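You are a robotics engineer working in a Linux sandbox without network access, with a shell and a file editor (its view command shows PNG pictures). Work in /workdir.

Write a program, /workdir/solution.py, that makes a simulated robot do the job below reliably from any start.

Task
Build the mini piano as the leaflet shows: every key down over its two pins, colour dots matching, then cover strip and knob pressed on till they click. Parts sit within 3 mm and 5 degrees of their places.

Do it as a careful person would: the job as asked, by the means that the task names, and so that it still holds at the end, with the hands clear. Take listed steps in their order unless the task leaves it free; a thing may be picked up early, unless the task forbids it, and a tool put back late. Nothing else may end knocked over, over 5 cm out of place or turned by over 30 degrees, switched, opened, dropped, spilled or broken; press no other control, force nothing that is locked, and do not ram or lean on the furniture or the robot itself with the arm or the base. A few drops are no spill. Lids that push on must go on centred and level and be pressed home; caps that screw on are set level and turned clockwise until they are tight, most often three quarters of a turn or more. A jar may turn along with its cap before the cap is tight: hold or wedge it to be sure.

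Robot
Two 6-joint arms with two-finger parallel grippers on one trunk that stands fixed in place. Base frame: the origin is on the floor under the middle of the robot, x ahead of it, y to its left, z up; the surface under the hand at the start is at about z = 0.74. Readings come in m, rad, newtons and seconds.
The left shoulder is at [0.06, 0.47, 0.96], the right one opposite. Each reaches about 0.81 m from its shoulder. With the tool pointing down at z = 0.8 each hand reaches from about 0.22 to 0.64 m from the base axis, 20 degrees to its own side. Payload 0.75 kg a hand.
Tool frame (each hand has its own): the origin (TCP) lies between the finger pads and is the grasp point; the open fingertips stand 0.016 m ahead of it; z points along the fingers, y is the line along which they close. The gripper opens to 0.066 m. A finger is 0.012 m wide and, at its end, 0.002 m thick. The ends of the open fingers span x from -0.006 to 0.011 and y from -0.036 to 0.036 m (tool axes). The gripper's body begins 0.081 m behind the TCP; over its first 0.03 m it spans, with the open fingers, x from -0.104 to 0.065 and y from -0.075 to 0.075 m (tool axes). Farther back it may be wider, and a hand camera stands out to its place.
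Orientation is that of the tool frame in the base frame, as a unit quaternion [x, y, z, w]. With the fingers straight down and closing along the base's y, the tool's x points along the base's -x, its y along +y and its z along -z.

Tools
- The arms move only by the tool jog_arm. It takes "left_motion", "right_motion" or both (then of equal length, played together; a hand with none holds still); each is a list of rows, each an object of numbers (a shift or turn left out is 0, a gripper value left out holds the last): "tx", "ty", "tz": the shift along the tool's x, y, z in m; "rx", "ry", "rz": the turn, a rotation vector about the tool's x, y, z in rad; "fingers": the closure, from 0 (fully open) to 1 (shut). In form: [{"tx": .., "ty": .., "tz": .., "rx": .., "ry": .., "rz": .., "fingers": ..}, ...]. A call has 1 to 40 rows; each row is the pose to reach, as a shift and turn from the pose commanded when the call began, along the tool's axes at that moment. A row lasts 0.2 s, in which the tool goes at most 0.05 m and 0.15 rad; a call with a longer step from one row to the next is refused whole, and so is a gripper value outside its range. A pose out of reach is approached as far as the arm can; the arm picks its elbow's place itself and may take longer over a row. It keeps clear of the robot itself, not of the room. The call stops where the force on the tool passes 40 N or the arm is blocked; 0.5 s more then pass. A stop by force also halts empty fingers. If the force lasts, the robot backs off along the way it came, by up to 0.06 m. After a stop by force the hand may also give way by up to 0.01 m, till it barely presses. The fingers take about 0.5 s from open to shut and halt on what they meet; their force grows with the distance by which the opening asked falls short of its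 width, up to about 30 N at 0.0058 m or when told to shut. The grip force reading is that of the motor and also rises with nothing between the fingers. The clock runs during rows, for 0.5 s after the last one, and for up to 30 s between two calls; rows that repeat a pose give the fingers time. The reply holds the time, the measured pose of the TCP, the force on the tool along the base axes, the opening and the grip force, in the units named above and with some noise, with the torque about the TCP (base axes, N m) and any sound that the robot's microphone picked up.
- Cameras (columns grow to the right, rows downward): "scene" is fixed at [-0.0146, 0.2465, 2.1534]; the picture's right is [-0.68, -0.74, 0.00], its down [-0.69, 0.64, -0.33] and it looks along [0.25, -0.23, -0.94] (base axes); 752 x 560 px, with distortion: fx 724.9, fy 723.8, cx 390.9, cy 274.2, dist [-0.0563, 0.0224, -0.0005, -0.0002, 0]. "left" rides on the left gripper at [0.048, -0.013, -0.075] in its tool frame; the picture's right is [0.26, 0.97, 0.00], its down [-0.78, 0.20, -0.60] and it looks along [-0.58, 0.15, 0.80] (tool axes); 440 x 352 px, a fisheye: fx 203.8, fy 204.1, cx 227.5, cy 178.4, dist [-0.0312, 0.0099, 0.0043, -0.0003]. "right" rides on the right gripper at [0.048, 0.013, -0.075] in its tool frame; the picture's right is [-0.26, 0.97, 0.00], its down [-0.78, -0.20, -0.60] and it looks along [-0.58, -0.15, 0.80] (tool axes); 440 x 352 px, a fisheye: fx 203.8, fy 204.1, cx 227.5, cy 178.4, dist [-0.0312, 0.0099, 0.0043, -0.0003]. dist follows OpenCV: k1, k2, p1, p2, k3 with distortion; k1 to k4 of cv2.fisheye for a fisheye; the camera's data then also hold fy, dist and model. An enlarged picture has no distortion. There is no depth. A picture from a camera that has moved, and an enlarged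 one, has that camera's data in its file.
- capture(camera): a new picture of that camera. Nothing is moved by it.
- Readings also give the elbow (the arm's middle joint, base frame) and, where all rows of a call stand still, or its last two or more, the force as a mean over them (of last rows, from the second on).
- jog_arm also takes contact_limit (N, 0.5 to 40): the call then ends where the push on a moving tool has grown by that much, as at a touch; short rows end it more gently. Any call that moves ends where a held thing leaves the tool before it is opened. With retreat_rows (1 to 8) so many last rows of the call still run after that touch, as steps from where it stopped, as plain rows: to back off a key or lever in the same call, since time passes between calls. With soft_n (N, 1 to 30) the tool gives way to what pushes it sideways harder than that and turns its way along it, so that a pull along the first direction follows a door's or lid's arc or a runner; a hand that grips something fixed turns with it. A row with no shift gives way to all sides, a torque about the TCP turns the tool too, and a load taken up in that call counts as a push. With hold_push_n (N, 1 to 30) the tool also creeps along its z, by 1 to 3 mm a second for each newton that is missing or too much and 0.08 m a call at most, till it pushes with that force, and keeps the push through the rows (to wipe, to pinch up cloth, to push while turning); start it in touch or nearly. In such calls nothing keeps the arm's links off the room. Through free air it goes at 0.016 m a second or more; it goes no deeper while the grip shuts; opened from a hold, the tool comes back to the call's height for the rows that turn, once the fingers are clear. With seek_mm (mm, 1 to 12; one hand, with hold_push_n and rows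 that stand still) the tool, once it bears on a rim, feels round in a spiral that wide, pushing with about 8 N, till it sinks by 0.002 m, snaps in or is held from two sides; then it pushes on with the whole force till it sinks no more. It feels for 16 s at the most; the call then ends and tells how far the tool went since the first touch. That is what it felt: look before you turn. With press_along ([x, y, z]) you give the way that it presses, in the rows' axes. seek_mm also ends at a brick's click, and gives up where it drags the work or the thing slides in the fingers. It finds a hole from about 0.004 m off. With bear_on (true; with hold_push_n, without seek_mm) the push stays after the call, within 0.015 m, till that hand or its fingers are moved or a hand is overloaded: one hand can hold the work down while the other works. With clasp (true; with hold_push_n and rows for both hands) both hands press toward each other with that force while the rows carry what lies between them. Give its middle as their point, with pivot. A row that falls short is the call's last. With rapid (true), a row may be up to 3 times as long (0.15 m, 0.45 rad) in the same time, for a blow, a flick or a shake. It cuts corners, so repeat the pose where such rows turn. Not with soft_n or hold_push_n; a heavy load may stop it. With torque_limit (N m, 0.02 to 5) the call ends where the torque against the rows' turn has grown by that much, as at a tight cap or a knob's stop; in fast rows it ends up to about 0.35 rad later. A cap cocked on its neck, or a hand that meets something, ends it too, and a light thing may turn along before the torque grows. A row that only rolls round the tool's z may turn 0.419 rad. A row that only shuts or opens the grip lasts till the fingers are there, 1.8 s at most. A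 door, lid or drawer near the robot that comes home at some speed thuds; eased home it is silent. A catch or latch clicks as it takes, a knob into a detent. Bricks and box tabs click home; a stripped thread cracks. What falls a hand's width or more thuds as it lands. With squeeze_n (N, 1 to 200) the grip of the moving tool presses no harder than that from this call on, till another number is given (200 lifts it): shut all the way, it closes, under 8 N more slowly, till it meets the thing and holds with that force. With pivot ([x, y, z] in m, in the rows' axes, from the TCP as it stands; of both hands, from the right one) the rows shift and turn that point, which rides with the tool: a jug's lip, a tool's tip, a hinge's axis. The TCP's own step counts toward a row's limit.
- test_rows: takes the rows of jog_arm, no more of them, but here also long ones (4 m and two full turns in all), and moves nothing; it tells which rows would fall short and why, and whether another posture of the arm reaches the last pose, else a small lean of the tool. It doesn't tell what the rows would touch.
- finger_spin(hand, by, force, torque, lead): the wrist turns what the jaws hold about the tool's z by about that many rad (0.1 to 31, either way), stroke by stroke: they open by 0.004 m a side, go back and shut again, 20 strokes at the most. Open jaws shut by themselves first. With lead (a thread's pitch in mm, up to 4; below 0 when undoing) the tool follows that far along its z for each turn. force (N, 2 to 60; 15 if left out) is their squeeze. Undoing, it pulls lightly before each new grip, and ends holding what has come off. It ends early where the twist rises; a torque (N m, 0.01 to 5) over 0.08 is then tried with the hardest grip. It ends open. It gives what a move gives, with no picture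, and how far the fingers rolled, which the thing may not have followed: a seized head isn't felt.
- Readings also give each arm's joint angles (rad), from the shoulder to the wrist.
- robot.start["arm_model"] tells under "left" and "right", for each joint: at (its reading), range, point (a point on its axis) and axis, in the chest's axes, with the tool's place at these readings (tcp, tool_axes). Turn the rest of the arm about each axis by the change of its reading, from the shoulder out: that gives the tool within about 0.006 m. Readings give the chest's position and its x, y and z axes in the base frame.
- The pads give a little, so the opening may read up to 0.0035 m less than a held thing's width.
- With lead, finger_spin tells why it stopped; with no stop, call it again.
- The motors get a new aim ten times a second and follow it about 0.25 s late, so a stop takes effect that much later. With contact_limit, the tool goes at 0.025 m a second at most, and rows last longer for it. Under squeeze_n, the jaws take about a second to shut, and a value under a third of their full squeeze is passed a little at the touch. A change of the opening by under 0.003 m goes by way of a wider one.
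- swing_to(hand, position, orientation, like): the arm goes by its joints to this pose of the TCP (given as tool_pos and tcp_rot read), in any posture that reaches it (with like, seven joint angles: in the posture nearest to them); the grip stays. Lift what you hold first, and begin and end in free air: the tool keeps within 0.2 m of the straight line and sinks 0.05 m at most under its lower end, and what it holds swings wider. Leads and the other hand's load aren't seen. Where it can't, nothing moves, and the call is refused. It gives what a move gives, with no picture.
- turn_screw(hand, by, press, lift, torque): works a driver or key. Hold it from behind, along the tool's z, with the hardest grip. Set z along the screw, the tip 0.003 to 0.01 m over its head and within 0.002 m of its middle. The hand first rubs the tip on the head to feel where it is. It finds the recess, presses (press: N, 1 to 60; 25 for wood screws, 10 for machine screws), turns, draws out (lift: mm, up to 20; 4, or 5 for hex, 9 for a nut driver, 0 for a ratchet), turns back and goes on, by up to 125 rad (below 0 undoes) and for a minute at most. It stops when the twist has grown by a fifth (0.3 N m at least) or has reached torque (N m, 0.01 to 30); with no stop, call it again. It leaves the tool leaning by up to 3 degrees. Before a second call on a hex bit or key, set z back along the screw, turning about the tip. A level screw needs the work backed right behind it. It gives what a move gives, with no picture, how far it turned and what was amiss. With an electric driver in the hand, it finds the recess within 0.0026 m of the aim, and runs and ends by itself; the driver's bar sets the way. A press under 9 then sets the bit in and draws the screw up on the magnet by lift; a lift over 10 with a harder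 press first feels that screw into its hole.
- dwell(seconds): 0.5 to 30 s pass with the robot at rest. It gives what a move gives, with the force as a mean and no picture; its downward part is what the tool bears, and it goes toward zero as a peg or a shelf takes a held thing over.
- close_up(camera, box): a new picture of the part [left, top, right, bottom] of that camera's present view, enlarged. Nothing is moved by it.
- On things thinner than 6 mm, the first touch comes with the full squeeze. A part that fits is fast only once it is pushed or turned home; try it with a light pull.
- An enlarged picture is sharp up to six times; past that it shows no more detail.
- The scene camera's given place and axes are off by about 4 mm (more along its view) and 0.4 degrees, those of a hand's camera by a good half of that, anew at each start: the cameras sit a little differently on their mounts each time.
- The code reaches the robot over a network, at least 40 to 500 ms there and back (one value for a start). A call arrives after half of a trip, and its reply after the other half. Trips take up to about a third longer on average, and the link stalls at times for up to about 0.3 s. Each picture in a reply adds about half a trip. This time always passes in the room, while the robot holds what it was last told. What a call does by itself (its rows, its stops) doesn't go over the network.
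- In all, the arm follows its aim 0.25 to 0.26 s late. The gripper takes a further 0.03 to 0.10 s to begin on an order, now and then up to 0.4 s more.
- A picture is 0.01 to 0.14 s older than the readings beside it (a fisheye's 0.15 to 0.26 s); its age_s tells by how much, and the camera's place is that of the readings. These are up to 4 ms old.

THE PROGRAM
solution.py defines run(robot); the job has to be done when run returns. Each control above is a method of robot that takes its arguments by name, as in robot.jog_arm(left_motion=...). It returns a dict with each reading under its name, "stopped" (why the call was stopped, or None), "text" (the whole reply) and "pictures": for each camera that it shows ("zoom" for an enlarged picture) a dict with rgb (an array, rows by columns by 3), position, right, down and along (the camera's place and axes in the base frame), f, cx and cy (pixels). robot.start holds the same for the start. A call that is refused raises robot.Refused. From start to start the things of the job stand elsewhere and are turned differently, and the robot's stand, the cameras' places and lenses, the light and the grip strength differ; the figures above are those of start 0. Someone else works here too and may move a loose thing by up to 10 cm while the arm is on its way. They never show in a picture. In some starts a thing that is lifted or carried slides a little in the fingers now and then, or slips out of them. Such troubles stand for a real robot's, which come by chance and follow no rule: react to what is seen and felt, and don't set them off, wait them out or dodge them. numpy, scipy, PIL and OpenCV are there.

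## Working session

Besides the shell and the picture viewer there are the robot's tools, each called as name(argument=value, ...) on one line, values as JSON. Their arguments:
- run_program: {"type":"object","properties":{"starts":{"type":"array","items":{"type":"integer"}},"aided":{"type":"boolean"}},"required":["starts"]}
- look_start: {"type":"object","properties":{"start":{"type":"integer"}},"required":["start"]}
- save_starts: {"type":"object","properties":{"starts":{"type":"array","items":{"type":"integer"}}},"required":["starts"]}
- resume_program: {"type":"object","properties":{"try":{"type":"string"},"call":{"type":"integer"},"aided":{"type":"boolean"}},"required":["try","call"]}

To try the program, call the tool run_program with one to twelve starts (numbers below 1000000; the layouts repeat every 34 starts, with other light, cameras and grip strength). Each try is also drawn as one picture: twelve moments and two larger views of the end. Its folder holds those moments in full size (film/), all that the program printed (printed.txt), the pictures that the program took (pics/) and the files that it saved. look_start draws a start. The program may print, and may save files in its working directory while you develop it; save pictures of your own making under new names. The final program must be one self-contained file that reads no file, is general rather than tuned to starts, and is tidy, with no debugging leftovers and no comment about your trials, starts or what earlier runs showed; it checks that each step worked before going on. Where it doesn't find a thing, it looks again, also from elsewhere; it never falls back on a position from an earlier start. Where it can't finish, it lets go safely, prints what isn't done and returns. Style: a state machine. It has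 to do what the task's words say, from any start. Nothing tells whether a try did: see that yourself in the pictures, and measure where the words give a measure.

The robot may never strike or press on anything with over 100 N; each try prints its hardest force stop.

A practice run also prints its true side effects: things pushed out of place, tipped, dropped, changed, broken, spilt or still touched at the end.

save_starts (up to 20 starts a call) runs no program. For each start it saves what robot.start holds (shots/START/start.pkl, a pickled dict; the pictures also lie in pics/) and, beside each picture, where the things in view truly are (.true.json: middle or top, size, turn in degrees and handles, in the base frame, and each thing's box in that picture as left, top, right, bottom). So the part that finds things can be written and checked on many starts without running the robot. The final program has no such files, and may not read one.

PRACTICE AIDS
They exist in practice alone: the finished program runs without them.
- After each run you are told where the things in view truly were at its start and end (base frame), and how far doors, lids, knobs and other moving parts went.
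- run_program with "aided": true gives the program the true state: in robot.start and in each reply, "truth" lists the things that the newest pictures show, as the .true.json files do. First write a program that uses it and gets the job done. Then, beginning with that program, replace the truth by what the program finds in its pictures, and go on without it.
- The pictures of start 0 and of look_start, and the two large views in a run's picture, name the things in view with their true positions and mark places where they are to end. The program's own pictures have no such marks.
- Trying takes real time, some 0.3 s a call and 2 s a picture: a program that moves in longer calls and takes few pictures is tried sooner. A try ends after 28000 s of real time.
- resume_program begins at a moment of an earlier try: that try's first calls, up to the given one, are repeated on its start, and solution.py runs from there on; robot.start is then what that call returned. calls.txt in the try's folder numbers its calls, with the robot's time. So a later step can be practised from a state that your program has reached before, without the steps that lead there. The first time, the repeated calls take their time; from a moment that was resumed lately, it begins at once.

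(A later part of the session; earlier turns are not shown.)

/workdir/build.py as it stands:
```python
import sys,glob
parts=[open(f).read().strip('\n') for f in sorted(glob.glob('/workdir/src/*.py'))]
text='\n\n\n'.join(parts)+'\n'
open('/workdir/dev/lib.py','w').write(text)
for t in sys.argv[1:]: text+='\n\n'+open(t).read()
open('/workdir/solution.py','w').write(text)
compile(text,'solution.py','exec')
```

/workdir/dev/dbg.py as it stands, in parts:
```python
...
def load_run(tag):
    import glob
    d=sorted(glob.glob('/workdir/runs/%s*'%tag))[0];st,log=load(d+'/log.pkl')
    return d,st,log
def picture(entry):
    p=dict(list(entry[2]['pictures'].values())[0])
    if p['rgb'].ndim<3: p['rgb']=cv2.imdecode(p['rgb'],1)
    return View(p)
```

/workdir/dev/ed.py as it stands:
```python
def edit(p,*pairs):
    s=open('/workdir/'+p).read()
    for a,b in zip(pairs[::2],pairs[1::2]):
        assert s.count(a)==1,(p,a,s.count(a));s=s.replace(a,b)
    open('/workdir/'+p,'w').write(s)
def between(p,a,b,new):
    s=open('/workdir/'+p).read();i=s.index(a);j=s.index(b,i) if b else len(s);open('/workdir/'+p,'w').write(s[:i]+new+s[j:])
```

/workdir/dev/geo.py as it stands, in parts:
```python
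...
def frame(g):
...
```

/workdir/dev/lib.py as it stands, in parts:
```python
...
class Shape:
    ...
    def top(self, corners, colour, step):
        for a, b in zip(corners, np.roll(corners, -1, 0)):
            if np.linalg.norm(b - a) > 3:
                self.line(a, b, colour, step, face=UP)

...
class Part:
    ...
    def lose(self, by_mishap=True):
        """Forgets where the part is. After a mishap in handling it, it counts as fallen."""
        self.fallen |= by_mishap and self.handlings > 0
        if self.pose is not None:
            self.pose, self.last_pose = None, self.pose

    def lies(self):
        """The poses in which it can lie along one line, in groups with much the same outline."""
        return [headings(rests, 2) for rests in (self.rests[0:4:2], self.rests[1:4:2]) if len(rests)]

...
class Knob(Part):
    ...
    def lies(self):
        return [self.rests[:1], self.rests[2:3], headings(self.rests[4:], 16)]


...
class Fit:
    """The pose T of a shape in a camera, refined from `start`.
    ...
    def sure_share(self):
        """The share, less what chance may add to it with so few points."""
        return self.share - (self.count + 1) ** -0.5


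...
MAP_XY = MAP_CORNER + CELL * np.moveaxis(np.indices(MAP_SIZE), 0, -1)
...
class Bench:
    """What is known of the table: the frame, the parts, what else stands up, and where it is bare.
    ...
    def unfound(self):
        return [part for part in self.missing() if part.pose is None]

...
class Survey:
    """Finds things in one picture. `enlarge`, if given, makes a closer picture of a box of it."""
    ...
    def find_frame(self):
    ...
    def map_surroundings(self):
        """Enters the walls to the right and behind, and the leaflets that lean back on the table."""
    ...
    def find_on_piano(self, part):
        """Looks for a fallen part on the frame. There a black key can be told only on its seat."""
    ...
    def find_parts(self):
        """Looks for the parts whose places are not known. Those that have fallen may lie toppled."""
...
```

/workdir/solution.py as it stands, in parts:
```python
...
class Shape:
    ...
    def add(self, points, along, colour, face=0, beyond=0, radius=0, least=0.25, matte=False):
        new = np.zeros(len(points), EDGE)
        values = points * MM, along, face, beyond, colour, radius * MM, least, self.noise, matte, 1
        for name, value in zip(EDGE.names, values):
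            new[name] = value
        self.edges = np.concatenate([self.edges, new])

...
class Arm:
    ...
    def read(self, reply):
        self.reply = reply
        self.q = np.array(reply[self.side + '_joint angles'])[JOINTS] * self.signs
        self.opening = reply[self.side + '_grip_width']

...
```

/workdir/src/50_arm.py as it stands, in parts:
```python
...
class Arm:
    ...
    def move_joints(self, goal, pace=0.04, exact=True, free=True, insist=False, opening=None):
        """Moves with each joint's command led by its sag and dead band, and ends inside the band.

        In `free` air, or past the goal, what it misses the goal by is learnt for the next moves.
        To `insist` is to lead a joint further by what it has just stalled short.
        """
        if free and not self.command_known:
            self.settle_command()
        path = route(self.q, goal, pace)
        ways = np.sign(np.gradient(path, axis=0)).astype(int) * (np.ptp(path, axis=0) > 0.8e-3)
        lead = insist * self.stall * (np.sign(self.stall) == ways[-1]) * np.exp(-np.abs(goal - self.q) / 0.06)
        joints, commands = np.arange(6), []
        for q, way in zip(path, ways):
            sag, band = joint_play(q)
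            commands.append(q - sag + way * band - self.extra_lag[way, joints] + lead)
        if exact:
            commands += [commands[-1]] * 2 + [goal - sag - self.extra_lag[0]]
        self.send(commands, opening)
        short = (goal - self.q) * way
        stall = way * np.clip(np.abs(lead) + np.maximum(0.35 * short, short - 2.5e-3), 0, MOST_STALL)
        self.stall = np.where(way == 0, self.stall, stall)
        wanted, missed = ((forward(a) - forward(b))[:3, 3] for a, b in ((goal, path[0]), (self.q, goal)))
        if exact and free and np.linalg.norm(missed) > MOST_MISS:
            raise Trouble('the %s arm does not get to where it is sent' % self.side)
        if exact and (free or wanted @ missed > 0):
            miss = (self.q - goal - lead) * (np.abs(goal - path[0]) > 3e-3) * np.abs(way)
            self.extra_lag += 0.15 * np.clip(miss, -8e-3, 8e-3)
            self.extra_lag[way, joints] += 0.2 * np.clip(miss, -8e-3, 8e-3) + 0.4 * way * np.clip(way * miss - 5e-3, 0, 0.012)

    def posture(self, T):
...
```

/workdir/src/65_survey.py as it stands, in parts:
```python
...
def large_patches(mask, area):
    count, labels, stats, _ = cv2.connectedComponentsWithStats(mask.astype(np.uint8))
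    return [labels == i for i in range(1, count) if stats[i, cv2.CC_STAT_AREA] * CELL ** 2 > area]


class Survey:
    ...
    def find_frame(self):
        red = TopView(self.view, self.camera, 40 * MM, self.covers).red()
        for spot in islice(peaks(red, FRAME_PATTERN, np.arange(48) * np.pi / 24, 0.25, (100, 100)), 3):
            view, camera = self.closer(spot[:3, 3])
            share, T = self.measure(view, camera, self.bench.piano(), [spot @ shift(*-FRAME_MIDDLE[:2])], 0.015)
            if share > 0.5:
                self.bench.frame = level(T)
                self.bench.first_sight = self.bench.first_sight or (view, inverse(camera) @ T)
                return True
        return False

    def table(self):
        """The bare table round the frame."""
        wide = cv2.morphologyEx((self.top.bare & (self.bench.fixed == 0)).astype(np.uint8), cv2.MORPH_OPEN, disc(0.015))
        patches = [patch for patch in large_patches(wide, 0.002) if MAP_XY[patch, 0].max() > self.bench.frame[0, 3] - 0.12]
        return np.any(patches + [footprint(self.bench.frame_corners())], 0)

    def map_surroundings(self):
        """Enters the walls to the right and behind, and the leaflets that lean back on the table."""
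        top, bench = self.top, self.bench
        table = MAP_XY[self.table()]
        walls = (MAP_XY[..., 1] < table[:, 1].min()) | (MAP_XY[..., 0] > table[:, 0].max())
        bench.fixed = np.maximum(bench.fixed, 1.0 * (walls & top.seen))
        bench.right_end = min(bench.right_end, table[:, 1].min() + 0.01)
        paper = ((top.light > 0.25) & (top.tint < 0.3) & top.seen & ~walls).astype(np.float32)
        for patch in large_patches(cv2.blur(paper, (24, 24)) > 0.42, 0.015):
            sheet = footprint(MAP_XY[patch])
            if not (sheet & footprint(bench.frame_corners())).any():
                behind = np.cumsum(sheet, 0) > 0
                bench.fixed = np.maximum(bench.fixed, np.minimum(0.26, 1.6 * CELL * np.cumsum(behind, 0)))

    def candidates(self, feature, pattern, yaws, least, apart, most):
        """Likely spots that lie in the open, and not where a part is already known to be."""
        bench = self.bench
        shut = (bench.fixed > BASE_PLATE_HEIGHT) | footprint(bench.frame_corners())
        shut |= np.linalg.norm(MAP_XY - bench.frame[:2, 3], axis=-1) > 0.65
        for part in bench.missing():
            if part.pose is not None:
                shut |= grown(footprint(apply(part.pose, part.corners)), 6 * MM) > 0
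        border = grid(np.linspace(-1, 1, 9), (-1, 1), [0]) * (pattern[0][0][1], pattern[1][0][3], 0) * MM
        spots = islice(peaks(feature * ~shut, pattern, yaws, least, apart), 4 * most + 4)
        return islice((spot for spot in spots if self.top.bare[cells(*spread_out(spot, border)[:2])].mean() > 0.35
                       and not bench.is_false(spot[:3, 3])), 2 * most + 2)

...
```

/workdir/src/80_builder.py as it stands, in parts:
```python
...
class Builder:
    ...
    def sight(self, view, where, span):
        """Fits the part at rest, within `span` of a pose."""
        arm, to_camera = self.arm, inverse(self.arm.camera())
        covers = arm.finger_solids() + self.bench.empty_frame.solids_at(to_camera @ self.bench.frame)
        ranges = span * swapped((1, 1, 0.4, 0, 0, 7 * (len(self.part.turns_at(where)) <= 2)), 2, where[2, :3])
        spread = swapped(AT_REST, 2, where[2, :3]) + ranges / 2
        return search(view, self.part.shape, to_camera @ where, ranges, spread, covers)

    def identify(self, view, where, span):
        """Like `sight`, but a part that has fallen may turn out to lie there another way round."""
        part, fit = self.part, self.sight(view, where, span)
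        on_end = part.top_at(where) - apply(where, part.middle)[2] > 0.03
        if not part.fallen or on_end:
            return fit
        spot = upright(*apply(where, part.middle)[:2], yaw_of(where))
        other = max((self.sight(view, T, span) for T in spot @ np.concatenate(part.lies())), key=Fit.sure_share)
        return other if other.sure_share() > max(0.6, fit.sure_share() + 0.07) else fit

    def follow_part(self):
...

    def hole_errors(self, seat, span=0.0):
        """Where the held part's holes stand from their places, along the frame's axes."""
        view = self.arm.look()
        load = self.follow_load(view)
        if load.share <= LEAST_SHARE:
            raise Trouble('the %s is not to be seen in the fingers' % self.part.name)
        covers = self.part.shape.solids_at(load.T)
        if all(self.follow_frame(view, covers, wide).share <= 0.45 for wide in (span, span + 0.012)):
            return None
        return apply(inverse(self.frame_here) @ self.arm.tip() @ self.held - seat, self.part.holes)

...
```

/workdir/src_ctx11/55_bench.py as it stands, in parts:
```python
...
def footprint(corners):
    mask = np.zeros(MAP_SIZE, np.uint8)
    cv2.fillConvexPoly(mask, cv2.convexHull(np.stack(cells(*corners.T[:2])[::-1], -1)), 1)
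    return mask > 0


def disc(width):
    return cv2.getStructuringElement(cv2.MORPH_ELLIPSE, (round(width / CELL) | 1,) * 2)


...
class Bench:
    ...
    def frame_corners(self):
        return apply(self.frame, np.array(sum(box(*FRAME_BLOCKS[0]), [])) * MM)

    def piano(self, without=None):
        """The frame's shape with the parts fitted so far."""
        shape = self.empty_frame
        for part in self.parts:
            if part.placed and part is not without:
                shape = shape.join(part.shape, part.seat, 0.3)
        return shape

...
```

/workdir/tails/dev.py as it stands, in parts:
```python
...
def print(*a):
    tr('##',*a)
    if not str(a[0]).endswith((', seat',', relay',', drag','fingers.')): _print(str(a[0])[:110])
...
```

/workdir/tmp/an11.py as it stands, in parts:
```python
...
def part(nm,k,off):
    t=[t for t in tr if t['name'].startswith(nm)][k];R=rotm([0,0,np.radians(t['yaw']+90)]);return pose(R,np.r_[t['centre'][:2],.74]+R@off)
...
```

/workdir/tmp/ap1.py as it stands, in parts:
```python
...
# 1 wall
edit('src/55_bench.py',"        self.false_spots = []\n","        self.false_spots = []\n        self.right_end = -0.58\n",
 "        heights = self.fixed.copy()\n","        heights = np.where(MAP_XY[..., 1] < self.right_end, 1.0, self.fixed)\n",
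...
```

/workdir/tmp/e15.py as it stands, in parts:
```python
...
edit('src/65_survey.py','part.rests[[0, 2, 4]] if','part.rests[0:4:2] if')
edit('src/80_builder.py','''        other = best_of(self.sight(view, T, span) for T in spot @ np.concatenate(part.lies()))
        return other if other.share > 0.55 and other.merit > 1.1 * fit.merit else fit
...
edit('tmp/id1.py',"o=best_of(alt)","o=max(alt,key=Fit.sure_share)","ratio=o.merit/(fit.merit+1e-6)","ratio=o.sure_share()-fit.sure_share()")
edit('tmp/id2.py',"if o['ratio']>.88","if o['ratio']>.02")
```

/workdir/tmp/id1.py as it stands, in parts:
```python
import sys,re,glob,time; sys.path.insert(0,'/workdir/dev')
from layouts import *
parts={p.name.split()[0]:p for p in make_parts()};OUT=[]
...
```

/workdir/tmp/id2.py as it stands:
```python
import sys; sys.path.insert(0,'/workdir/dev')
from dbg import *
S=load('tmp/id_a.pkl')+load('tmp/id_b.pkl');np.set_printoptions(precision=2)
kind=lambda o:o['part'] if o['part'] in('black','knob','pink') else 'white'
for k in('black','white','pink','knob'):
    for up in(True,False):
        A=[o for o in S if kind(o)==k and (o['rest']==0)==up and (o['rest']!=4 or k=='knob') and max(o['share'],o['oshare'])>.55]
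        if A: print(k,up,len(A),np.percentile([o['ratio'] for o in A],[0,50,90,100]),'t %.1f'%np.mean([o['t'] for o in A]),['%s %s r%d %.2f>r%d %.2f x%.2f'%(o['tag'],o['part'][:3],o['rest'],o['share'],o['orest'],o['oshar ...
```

```bash
cd /workdir; python3 - <<'EOF'
import sys; sys.path.insert(0,'/workdir/dev')
from ed import *
edit('src/80_builder.py','''        other = max((self.sight(view, T, span) for T in spot @ np.concatenate(part.lies())), key=Fit.sure_share)
        return other if other.sure_share() > max(0.6, fit.sure_share() + 0.07) else fit
''','''        others = [self.sight(view, T, span) for T in spot @ np.concatenate(part.lies())]
        best = max([fit] + [other for other in others if other.merit > 0.75 * fit.merit], key=Fit.sure_share)
        return best if best.sure_share() > max(0.6, fit.sure_share() + 0.07) else fit
''')
edit('tmp/id2.py',"if o['ratio']>.02]","if o['ratio']>.03 and o['other'].merit>.75*o['fit'].merit and o['other'].sure_share()>.6][:14]")
EOF
python3 build.py tails/dev.py; pgrep -f id1.py; ls -la tmp/id_a.pkl; python3 tmp/id2.py | cut -c1-900
```

```text
-rw-r--r-- 1 agent agent 11734780 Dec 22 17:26 tmp/id_a.pkl
black True 121 [-0.38 -0.13  0.05  0.16] t 0.7 []
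black False 6 [-0.13  0.    0.05  0.08] t 0.7 ['197:350 bla r2 0.75>r2 0.84 x0.08']
white True 171 [-0.38 -0.28 -0.09  0.09] t 1.0 []
white False 17 [-0.35 -0.09  0.    0.05] t 1.0 ['197:749 gre r3 0.94>r1 1.00 x0.05']
pink True 21 [-0.13 -0.07  0.25  0.28] t 1.1 ['190:587 pin r0 0.74>r0 1.00 x0.26', '190:589 pin r0 0.71>r0 1.00 x0.28', '190:636 pin r0 0.64>r0 0.89 x0.25', '190:651 pin r0 0.63>r0 0.80 x0.17', '190:653 pin r0 0.75>r0 1.00 x0.25', '200:512 pin r0 0.83>r0 0.88 x0.04']
pink False 5 [0.   0.12 0.15 0.16] t 0.9 ['190:535 pin r2 0.85>r2 0.97 x0.12', '190:550 pin r2 0.80>r2 0.96 x0.16', '190:552 pin r2 0.82>r2 0.96 x0.14']
knob True 9 [-0.37 -0.13 -0.04 -0.03] t 0.8 []
knob False 12 [-0.36  0.28  0.45  0.52] t 1.2 ['193:871 kno r4 0.58>r2 0.98 x0.41', '193:888 kno r4 0.58>r2 0.98 x0.41', '193:890 kno r4 0.55>r2 1.00 x0.45', '193:907 kno r4 0.59>r2 0.97 x0.38', '193:911 kno r4 0.48>r2 0.98 x0.52', '193:984 kno r2 0.42>r4 0.86 x0.38']
```

```bash
cd /workdir; export OMP_NUM_THREADS=1; python3 build.py tails/dev.py; python3 tmp/smoke.py 028_start181 200 | tail -5; grep -c CRASH tmp/smoke/trace.txt; python3 tmp/smoke2.py inspect approach grasp drag set_down put_back check_spot line_up find_frame_again lower press release check_seat recover finish 2>&1 | cut -c1-120 | tr '\n' ';'; grep -c CRASH tmp/smoke/trace.txt
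cat > tmp/sv1.py <<'EOF'
# exercises the fallen-part searches on a logged scene picture
import sys,time; sys.path.insert(0,'/workdir/dev')
from layouts import *
d,st,log=load_run('028_start181');i=[k for k,e in enumerate(log) if e[0]=='capture' and e[1]['camera']=='scene'][0]
v=picture(log[i]);Z=[picture(e) for e in log[i:i+30] if e[0]=='close_up'];bx=[e[1]['box'] for e in log[i:i+30] if e[0]=='close_up']
en=lambda b:Z[np.argmin(np.abs(np.array(bx)-b).sum(1))]
B=Bench();S=Survey(B,v,v.T,[],en);print(S.find_frame());S.map_surroundings();S.find_parts();print([p.name for p in B.unfound()])
for k in (0,6,12,14):
    p=B.parts[k];T=p.pose;p.handlings=1;p.lose();t=time.time();S.find_parts();print(p.name,p.pose is not None and np.abs(p.pose-T).max().round(4),'%.1fs'%(time.time()-t))
    p.lose();t=time.time();S.find_on_piano(p);print('  on piano',p.pose is not None,'%.1fs'%(time.time()-t));p.pose=T
EOF
python3 tmp/sv1.py
```

```text
smoke done
0
True inspect -> choose;True approach -> choose;True grasp Trouble the fingers do not get down round the black key;True drag -> check_spot;True set_down -> check_spot;True put_back -> check_spot;True check_spot -> choose;True line_up -> lower;True find_frame_again -> line_up;True lower Trouble the black key does not go over its pins;True press Trouble the black key does not click;True release -> check_seat;True check_seat -> choose;True recover -> set_down;True finish -> None;False inspect -> survey;False approach -> survey;False grasp Trouble the black key is not under the hand;False drag Trouble the black key is not under the hand;False set_down -> check_spot;False put_back -> check_spot;False check_spot -> survey;False line_up Trouble the black key is not to be seen in the fingers;False find_frame_again -> set_down;False lower Trouble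 the black key is not to be seen in the fingers;False press Trouble the black key does not click;False release -> check_seat;The black key is not down on its seat.;False check_seat -> survey;False recover -> set_down;False finish -> None;0
True
['black key']
black key 0.0 2.3s
  on piano False 0.4s
orange key 0.0 2.2s
  on piano False 8.2s
pink key 0.0 1.9s
  on piano False 7.8s
knob 0.0 1.1s
  on piano False 2.4s
```

```bash
cd /workdir; grep -m2 unfound runs/028_start181/trace.txt
```

```text
[35] 10s  unfound ['black key', 'black key', 'yellow key', 'green key']
[49] 23s  unfound ['black key', 'black key', 'yellow key', 'green key']
```

run_program(starts=[202,203])

```text
start 202: the program ran to its end; ended at 1096 s after 586 calls; force stops 0; side effects: none; picture: runs/030_start202/film.png
truly, at the start (base frame, m): red-dot piano key middle [0.319, 0.053, 0.748], turned -92.0 degrees; orange-dot piano key middle [0.386, -0.423, 0.748], turned 90.0 degrees; yellow-dot piano key middle [0.489, 0.152, 0.748], turned -90.0 degrees; green-dot piano key middle [0.316, 0.153, 0.748], turned 117.0 degrees; teal-dot piano key middle [0.319, -0.469, 0.748], turned -91.0 degrees; blue-dot piano key middle [0.446, -0.022, 0.748], turned -96.0 degrees; purple-dot piano key middle [0.572, -0.017, 0.748], turned 19.0 degrees; pink-dot piano key middle [0.347, -0.379, 0.748], turned -89.0 degrees; black piano key middle [0.372, 0.087, 0.753], turned -92.0 degrees; black piano key middle [0.412, 0.232, 0.753], turned 74.0 degrees; black piano key middle [0.499, 0.09, 0.753], turned -75.0 degrees; black piano key middle [0.369, -0.535, 0.753], turned 111.0 degrees; black piano key middle [0.562, -0.436, 0.753], turned 36.0 degrees; cover strip middle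 [0.279, -0.177, 0.749], turned -93.0 degrees; volume knob middle [0.563, -0.294, 0.749], turned 119.0 degrees; memory stick box middle [0.285, 0.265, 0.748], turned -8.0 degrees
truly, at the end (base frame, m): red-dot piano key middle [0.413, -0.115, 0.768], turned -90.0 degrees; orange-dot piano key middle [0.413, -0.139, 0.768], turned -90.0 degrees; yellow-dot piano key middle [0.413, -0.162, 0.768], turned -90.0 degrees; green-dot piano key middle [0.413, -0.186, 0.768], turned -90.0 degrees; teal-dot piano key middle [0.413, -0.209, 0.768], turned -90.0 degrees; blue-dot piano key middle [0.413, -0.232, 0.768], turned -90.0 degrees; purple-dot piano key middle [0.413, -0.256, 0.768], turned -90.0 degrees; pink-dot piano key middle [0.413, -0.28, 0.768], turned -90.0 degrees; black piano key middle [0.433, -0.194, 0.773], turned -90.0 degrees; black piano key middle [0.434, -0.124, 0.773], turned -90.0 degrees; black piano key middle [0.433, -0.152, 0.773], turned -90.0 degrees; black piano key middle [0.434, -0.247, 0.773], turned -90.0 degrees; black piano key middle [0.433, -0.221, 0.773], turned -90.0 degrees; cover strip middle [0.472, -0.197, 0.787], turned -90.0 degrees; volume knob middle [0.379, -0.078, 0.795], turned 117.0 degrees; brown mailer right front ear middle [0.272, 0.46, 0.741], turned to -0.0 degrees (shut 90.0, open 0.0)
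truly, parts that move: brown mailer right front ear turns from 90 (shut) to 0 (open) degrees: -0 at the start, -0 to -0 on the way, -0 at the end
The piano is built.
t 1096 cpu 57 calls 586 mem 375

start 203: the program ran to its end; ended at 1332 s after 723 calls; force stops 0; side effects: none; picture: runs/030_start203/film.png
truly, at the start (base frame, m): red-dot piano key middle [0.346, 0.066, 0.748], turned -75.0 degrees; orange-dot piano key middle [0.619, -0.428, 0.748], turned -97.0 degrees; yellow-dot piano key middle [0.518, 0.203, 0.748], turned 12.0 degrees; green-dot piano key middle [0.45, 0.197, 0.748], turned 0.0 degrees; teal-dot piano key middle [0.354, -0.498, 0.748], turned -125.0 degrees; blue-dot piano key middle [0.345, -0.012, 0.748], turned -92.0 degrees; purple-dot piano key middle [0.607, 0.053, 0.748], turned -99.0 degrees; pink-dot piano key middle [0.322, -0.266, 0.748], turned -10.0 degrees; black piano key middle [0.307, -0.097, 0.753], turned 168.0 degrees; black piano key middle [0.571, -0.017, 0.753], turned -98.0 degrees; black piano key middle [0.632, 0.141, 0.753], turned -122.0 degrees; black piano key middle [0.469, -0.353, 0.753], turned -100.0 degrees; black piano key middle [0.484, -0.415, 0.753], turned 96.0 degrees; cover strip middle [0.599, -0.188, 0.749], turned 98.0 degrees; volume knob middle [0.562, -0.358, 0.749], turned -142.0 degrees; memory stick box middle [0.335, 0.265, 0.748], turned -8.0 degrees
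truly, at the end (base frame, m): red-dot piano key middle [0.466, -0.114, 0.768], turned -89.0 degrees; orange-dot piano key middle [0.466, -0.138, 0.768], turned -89.0 degrees; yellow-dot piano key middle [0.467, -0.161, 0.768], turned -89.0 degrees; green-dot piano key middle [0.467, -0.185, 0.768], turned -89.0 degrees; teal-dot piano key middle [0.467, -0.208, 0.768], turned -89.0 degrees; blue-dot piano key middle [0.468, -0.232, 0.768], turned -89.0 degrees; purple-dot piano key middle [0.468, -0.256, 0.768], turned -89.0 degrees; pink-dot piano key middle [0.468, -0.279, 0.768], turned -89.0 degrees; black piano key middle [0.488, -0.193, 0.773], turned -89.0 degrees; black piano key middle [0.487, -0.151, 0.773], turned -89.0 degrees; black piano key middle [0.486, -0.123, 0.773], turned -89.0 degrees; black piano key middle [0.488, -0.22, 0.773], turned -89.0 degrees; black piano key middle [0.488, -0.247, 0.773], turned -90.0 degrees; cover strip middle [0.526, -0.196, 0.787], turned 91.0 degrees; volume knob middle [0.432, -0.078, 0.795], turned 173.0 degrees; brown mailer right front ear middle [0.322, 0.46, 0.741], turned to -0.0 degrees (shut 90.0, open 0.0)
truly, parts that move: brown mailer right front ear turns from 90 (shut) to 0 (open) degrees: -0 at the start, -0 to -0 on the way, -0 at the end
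Trouble in grasp: the pink key is not under the hand
The piano is built.
t 1332 cpu 79 calls 723 mem 348
```

```bash
cd /workdir; n=$(grep -n "Trouble in grasp" runs/030_start203/trace.txt | cut -d: -f1); sed -n "$((n-7)),$((n+60))p" runs/030_start203/trace.txt | grep -v "meas.* 0\.[0-5]" | cut -c1-170 | head -60; grep -h "unfound" runs/030_start20*/trace.txt | head -20
```

```text
[456] 821s -> choose
[456] 821s ## pink key: right arm, seat
[456] 821s -> approach cost 0.1 grip [-94.   -0.    9.6] z [-1.2 -0.  -9.9] x 1.0 src [ 328.2 -218.2] goal [ 515.7 -286.4]
[459] 833s  sight 1.00/80 [-0.3 -1.6  0.4  0.1 -0.4 -2.9] m 80 up [0 0 1] tip [ 2.9 -0.3 60.8]
[459] 833s  cal 1.00 [-0.3 -1.6  0.4  0.1 -0.4 -2.9] -> [-0.3 -1.5  0.4  0.1 -0.4 -2.9]
[459] 833s -> grasp
[461] 836s  sight 0.00/76 [ 0.  0. -0.  0.  0. -0.] m 0 up [0 0 1] tip [ 1.  -0.6 19.7]
[461] 836s ## Trouble in grasp: the pink key is not under the hand
[464] 842s -> survey
[467] 847s    meas 400 0.89 [ 294.4 -131.7]
[467] 847s  unfound []
[467] 847s -> choose
[467] 847s -> inspect
[469] 857s  sight 1.00/108 [-0.3  0.9 -1.  -0.1 -0.2 -3.9] m 108 up [0 0 1] tip [45.3 22.8 71.6]
[469] 857s  sight 1.00/108 [-0.3  0.9 -1.  -0.1 -0.2 -3.9] m 108 up [0 0 1] tip [45.3 22.8 71.6]
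[469] 857s  sight 0.74/108 [ 0.3 -1.4 -0.9  0.1 -0.2 -4.1] m 59 up [0 0 1] tip [ 31.7 -22.8  71.5]
[469] 857s  sight 0.93/100 [-0.3 -0.9  0.9 -0.1 -0.2  4.1] m 86 up [ 0  0 -1] tip [ 45.3 -22.8 -74.7]
[469] 857s  sight 0.80/100 [0.3 1.4 0.9 0.1 0.3 4.5] m 64 up [ 0  0 -1] tip [ 31.7  22.8 -74.8]
[469] 857s  sight 0.55/76 [-0.2 -7.3  2.3  0.  -3.7 -0. ] m 22 up [0 1 0] tip [ 45.3  76.3 -27.7]
[469] 857s  sight 0.55/76 [ 0.3 -7.3 -1.9 -0.  -3.7 -0. ] m 22 up [0 1 0] tip [31.7 76.3 24.4]
[469] 857s  sight 0.55/76 [-0.3  7.3 -2.3  0.   3.8  0. ] m 22 up [ 0 -1  0] tip [ 45.3 -76.3  24.4]
[469] 857s  sight 0.55/76 [ 0.2  7.3  1.9 -0.   3.7  0. ] m 22 up [ 0 -1  0] tip [ 31.7 -76.3 -27.7]
[469] 857s -> choose
[469] 857s ## pink key: right arm, seat
[469] 857s -> approach cost 0.1 grip [-94.   -0.    9.6] z [-1.2  0.  -9.9] x -1.0 src [ 293.4 -131.8] goal [ 515.7 -286.4]
[471] 864s  sight 1.00/114 [ 2.2 -1.2 -0.6 -0.2  0.6 -0.5] m 114 up [0 0 1] tip [-2.2  0.9 60.5]
[471] 864s  sight 1.00/114 [ 2.2 -1.2 -0.6 -0.2  0.6 -0.5] m 114 up [0 0 1] tip [-2.2  0.9 60.5]
[471] 864s  sight 0.75/114 [-2.2  1.1 -0.2  0.3 -1.2 -0.9] m 65 up [0 0 1] tip [79.3 -0.8 60.2]
[471] 864s  sight 0.92/106 [ 2.2  1.2  0.4 -0.3 -1.3  0.8] m 90 up [ 0  0 -1] tip [ -2.2  -0.9 -63.5]
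[471] 864s  sight 0.81/106 [-2.2 -1.1  0.2  0.3  1.2  0.8] m 70 up [ 0  0 -1] tip [ 79.3   0.8 -63.4]
[471] 864s  sight 0.57/80 [ 2.3 -6.9 -2.  -0.  -1.4 -0.2] m 25 up [0 1 0] tip [-2.2 65.3  0.8]
[471] 864s  sight 0.57/80 [-2.2 -6.8  2.2  0.  -1.4  0.2] m 25 up [0 1 0] tip [79.2 65.3 -4.1]
[471] 864s  sight 0.57/80 [ 2.2  6.9  2.  -0.   1.5  0.2] m 25 up [ 0 -1  0] tip [ -2.2 -65.3  -4.1]
[471] 864s  sight 0.57/80 [-2.3  6.8 -2.2  0.   1.2 -0.2] m 25 up [ 0 -1  0] tip [ 79.2 -65.3   0.8]
[471] 864s  cal 1.00 [ 2.2 -1.2 -0.6 -0.2  0.6 -0.5] -> [ 2.1 -1.2 -0.5 -0.2  0.6 -0.4]
[471] 864s -> grasp
[473] 868s  sight 1.00/108 [-0.4  0.3 -0.3 -0.2  1.3  1.4] m 108 up [0 0 1] tip [ 0.4 -0.1 19.4]
[475] 872s  sight 0.98/108 [ 0.4 -0.9 -0.1  0.1 -1.2 -0.5] m 103 up [0 0 1] tip [ 0.7 -0.1 -0.1]
[478] 876s  load 0.93/96 [ 0.   0.8 -0.1  0.1  0.   7.7] at [-93.3  -0.1   9.6] w 22.3
[478] 876s -> line_up
[480] 881s  load 0.98/96 [ 0.   0.2  0.1 -0.2  0.1  2. ] at [-93.3  -0.1   9.5] w 22.3
[480] 881s  frame 0.89/514 [ 4.1  1.2  1.7  3.9 -9.5  1.9]
[480] 881s  ERR [-4.8 -1.8 58.8 -4.8 -1.5 60. ]
[480] 881s -> lower
[482] 885s  load 1.00/96 [-0.1 -0.1  0.1 -0.1 -0.2 -1. ] at [-93.2  -0.1   9.4] w 22.3
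[482] 885s  frame 0.86/393 [-0.4 -0.2 -1.4  3.9  6.1  0.8]
[482] 885s  ERR [ 0.1  0.5 31.3  0.1  0.4 31.6]
[484] 888s  load 0.99/96 [-0.  -0.1 -0.   0.   0.3 -0.9] at [-93.2  -0.    9.4] w 22.3
[484] 888s  frame 0.87/318 [ 0.7  0.4  0.6  0.2 -1.2  0.5]
[484] 888s  ERR [ 0.4  0.1 18.4  0.4  0.3 19.1]
[484] 888s -> release
[487] 894s -> check_seat
[488] 894s  frame 0.82/789 [-0.5  0.6 -0.6 -1.2  1.9  1.7]
[488] 894s -> choose
[488] 894s ## green key: left arm, relay
[488] 894s -> approach cost 3.5 grip [-62.    0.    4.6] z [-1.2  0.  -9.9] x -1.0 src [442.3 240.9] goal [399.7 102.6]
[491] 906s  sight 1.00/108 [ 6.3 -2.7 -0.1  0.1 -0.5  1.5] m 107 up [0 0 1] tip [-5.5  0.9 60.5]
[491] 906s  cal 1.00 [ 6.3 -2.7 -0.1  0.1 -0.5  1.5] -> [ 6.1 -2.2 -0.1  0.3 -0.5  1.9]
[491] 906s -> grasp
[493] 909s  sight 0.88/136 [ 0.4  0.1  0.2  0.6 -0.8  0.1] m 106 up [0 0 1] tip [-1.3 -3.  26.5]
[37] 11s  unfound ['black key']
[43] 36s  unfound ['black key']
[55] 79s  unfound []
[298] 571s  unfound []
[37] 11s  unfound ['black key', 'teal key']
[44] 40s  unfound []
[467] 847s  unfound []
```

```bash
cd /workdir; cat src/10_math.py | head -22; sed -n 96,119p src/10_math.py; awk 'length>120 {print FILENAME":"FNR": "$0}' src/*.py; python3 build.py; python3 -m pyflakes solution.py 2>&1 | head; python3 - <<'EOF'
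import re,ast,collections
s=open('/workdir/solution.py').read();t=ast.parse(s);names=set()
for n in ast.walk(t):
    if isinstance(n,(ast.FunctionDef,ast.ClassDef)): names.add(n.name)
    if isinstance(n,ast.Name) and isinstance(n.ctx,ast.Store): names.add(n.id)
    if isinstance(n,ast.Attribute) and isinstance(n.ctx,ast.Store): names.add(n.attr)
    if isinstance(n,ast.alias): names.add(n.asname or n.name)
loads=collections.Counter([n.id for n in ast.walk(t) if isinstance(n,ast.Name) and isinstance(n.ctx,ast.Load)]+[n.attr for n in ast.walk(t) if isinstance(n,ast.Attribute) and isinstance(n.ctx,ast.Load)])
print('unused',[n for n in names if not loads[n]])
for f in ast.walk(t):
    if isinstance(f,ast.FunctionDef):
        st={n.id for n in ast.walk(f) if isinstance(n,ast.Name) and isinstance(n.ctx,ast.Store)}|{a.arg for a in f.args.args};ld={n.id for n in ast.walk(f) if isinstance(n,ast.Name) and isinstance(n.ctx,ast.Load)}
        if st-ld-{'_','self'}: print(f.name,st-ld-{'_','self'})
EOF
grep -n "without" solution.py | cut -c1-140; python3 build.py tails/dev.py
```

```text
"""Builds the mini piano: black keys, white keys, cover strip, knob.

The scene camera finds the parts. The hand cameras measure them, and the frame,
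by fitting outline models. Lengths are in metres and angles in radians.
"""
from copy import copy
from itertools import islice

import cv2
import numpy as np
from scipy.spatial import ConvexHull
from scipy.spatial.transform import Rotation

MM = 0.001
TABLE_Z = 0.74
UP = np.array([0.0, 0.0, 1.0])
SAME = np.eye(4)


# ---------------------------------------------------------------- poses

def unit(v):
def yaw_of(T):
    return np.arctan2(T[..., 1, 0], T[..., 0, 0])


def level(T, rest=SAME):
    """The pose near T in which a thing lies on the table as it does at `rest`."""
    ground = T @ inverse(rest)
    return upright(*ground[:2, 3], yaw_of(ground)) @ rest


def swapped(values, axis, direction):
    """Values for three shifts and three turns, with those of an axis given to the one along `direction`."""
    order, other = np.arange(3), np.abs(direction).argmax()
    order[[axis, other]] = other, axis
    return np.asarray(values, float)[np.r_[order, order + 3]]


def likeness(A, B, turn, distance):
    """One for equal poses, and less as they differ by `turn` or `distance`."""
    return np.exp(-(((A - B)[..., :3, :] / (turn, turn, turn, distance)) ** 2).sum((-2, -1)))


class Trouble(Exception):
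    """A step did not work out."""
src/50_arm.py:222:             self.extra_lag[way, joints] += 0.2 * np.clip(miss, -8e-3, 8e-3) + 0.4 * way * np.clip(way * miss - 5e-3, 0, 0.012)
src/65_survey.py:57:         patches = [patch for patch in large_patches(wide, 0.002) if MAP_XY[patch, 0].max() > self.bench.frame[0, 3] - 0.12]
src/80_builder.py:228:         """Takes a close look at a part that was lost: it may lie askew on other things, or have dropped into its seat."""
python3.13: No module named pyflakes
unused ['_']
1189:    def piano(self, without=None):
1193:            if part.placed and part is not without:
1216:    def bare_without(self, part):
1220:    def without(self, part):
1222:        bench.parts, bench.bare = [other for other in self.parts if other is not part], self.bare_without(part)
1225:    def heights(self, without=None, frame=True, margin=2.5 * MM):
1227:                  if part is not without and part.pose is not None]
1315:    free = bench.bare_without(part) & (bench.heights(part, margin=0) == 0)
1432:            freed = next_plan(bench.without(other), arms, [part for part in parts if part is not other])
1861:    def follow_frame(self, view, covers, span=0.0, without=None):
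1863:        fit = search(view, self.bench.piano(without), inverse(arm.camera()) @ self.frame_here,
2028:        self.bench.bare = self.bench.bare_without(part)
```

```bash
cd /workdir; python3 - <<'EOF'
import sys; sys.path.insert(0,'/workdir/dev')
from ed import *
edit('src/50_arm.py','''            self.extra_lag += 0.15 * np.clip(miss, -8e-3, 8e-3)
            self.extra_lag[way, joints] += 0.2 * np.clip(miss, -8e-3, 8e-3) + 0.4 * way * np.clip(way * miss - 5e-3, 0, 0.012)
''','''            lag, overshoot = np.clip(miss, -8e-3, 8e-3), way * np.clip(way * miss - 5e-3, 0, 0.012)
            self.extra_lag += 0.15 * lag
            self.extra_lag[way, joints] += 0.2 * lag + 0.4 * overshoot
''')
between('src/65_survey.py','        wide = cv2.morphologyEx','    def map_surroundings','''        bench = self.bench
        wide = cv2.morphologyEx((self.top.bare & (bench.fixed == 0)).astype(np.uint8), cv2.MORPH_OPEN, disc(0.015))
        patches = [patch for patch in large_patches(wide, 0.002) if MAP_XY[patch, 0].max() > bench.frame[0, 3] - 0.12]
        return np.any(patches + [footprint(bench.frame_corners())], 0)

''')
edit('src/80_builder.py','Takes a close look at a part that was lost: it may lie askew on other things, or have dropped into its seat.','Takes a close look at a fallen part: it may lie askew on other things, or have dropped into its seat.',
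 'span=0.0, without=None):','span=0.0):','self.bench.piano(without)','self.bench.piano()')
edit('src/55_bench.py','def piano(self, without=None):','def piano(self):','if part.placed and part is not without:','if part.placed:')
EOF
export OMP_NUM_THREADS=1; python3 build.py tails/dev.py; python3 tmp/smoke.py 030_start202 200 | tail -5; grep -c CRASH tmp/smoke/trace.txt; rm -rf src_run031; cp -r src src_run031; free -m | head -2; df -h /workdir | tail -1
```

```text
smoke done
0
               total        used        free      shared  buff/cache   available
Mem:            3984         328        3492          13         409        3656
/dev/vda        252G  6.4G   75G   8% /
```

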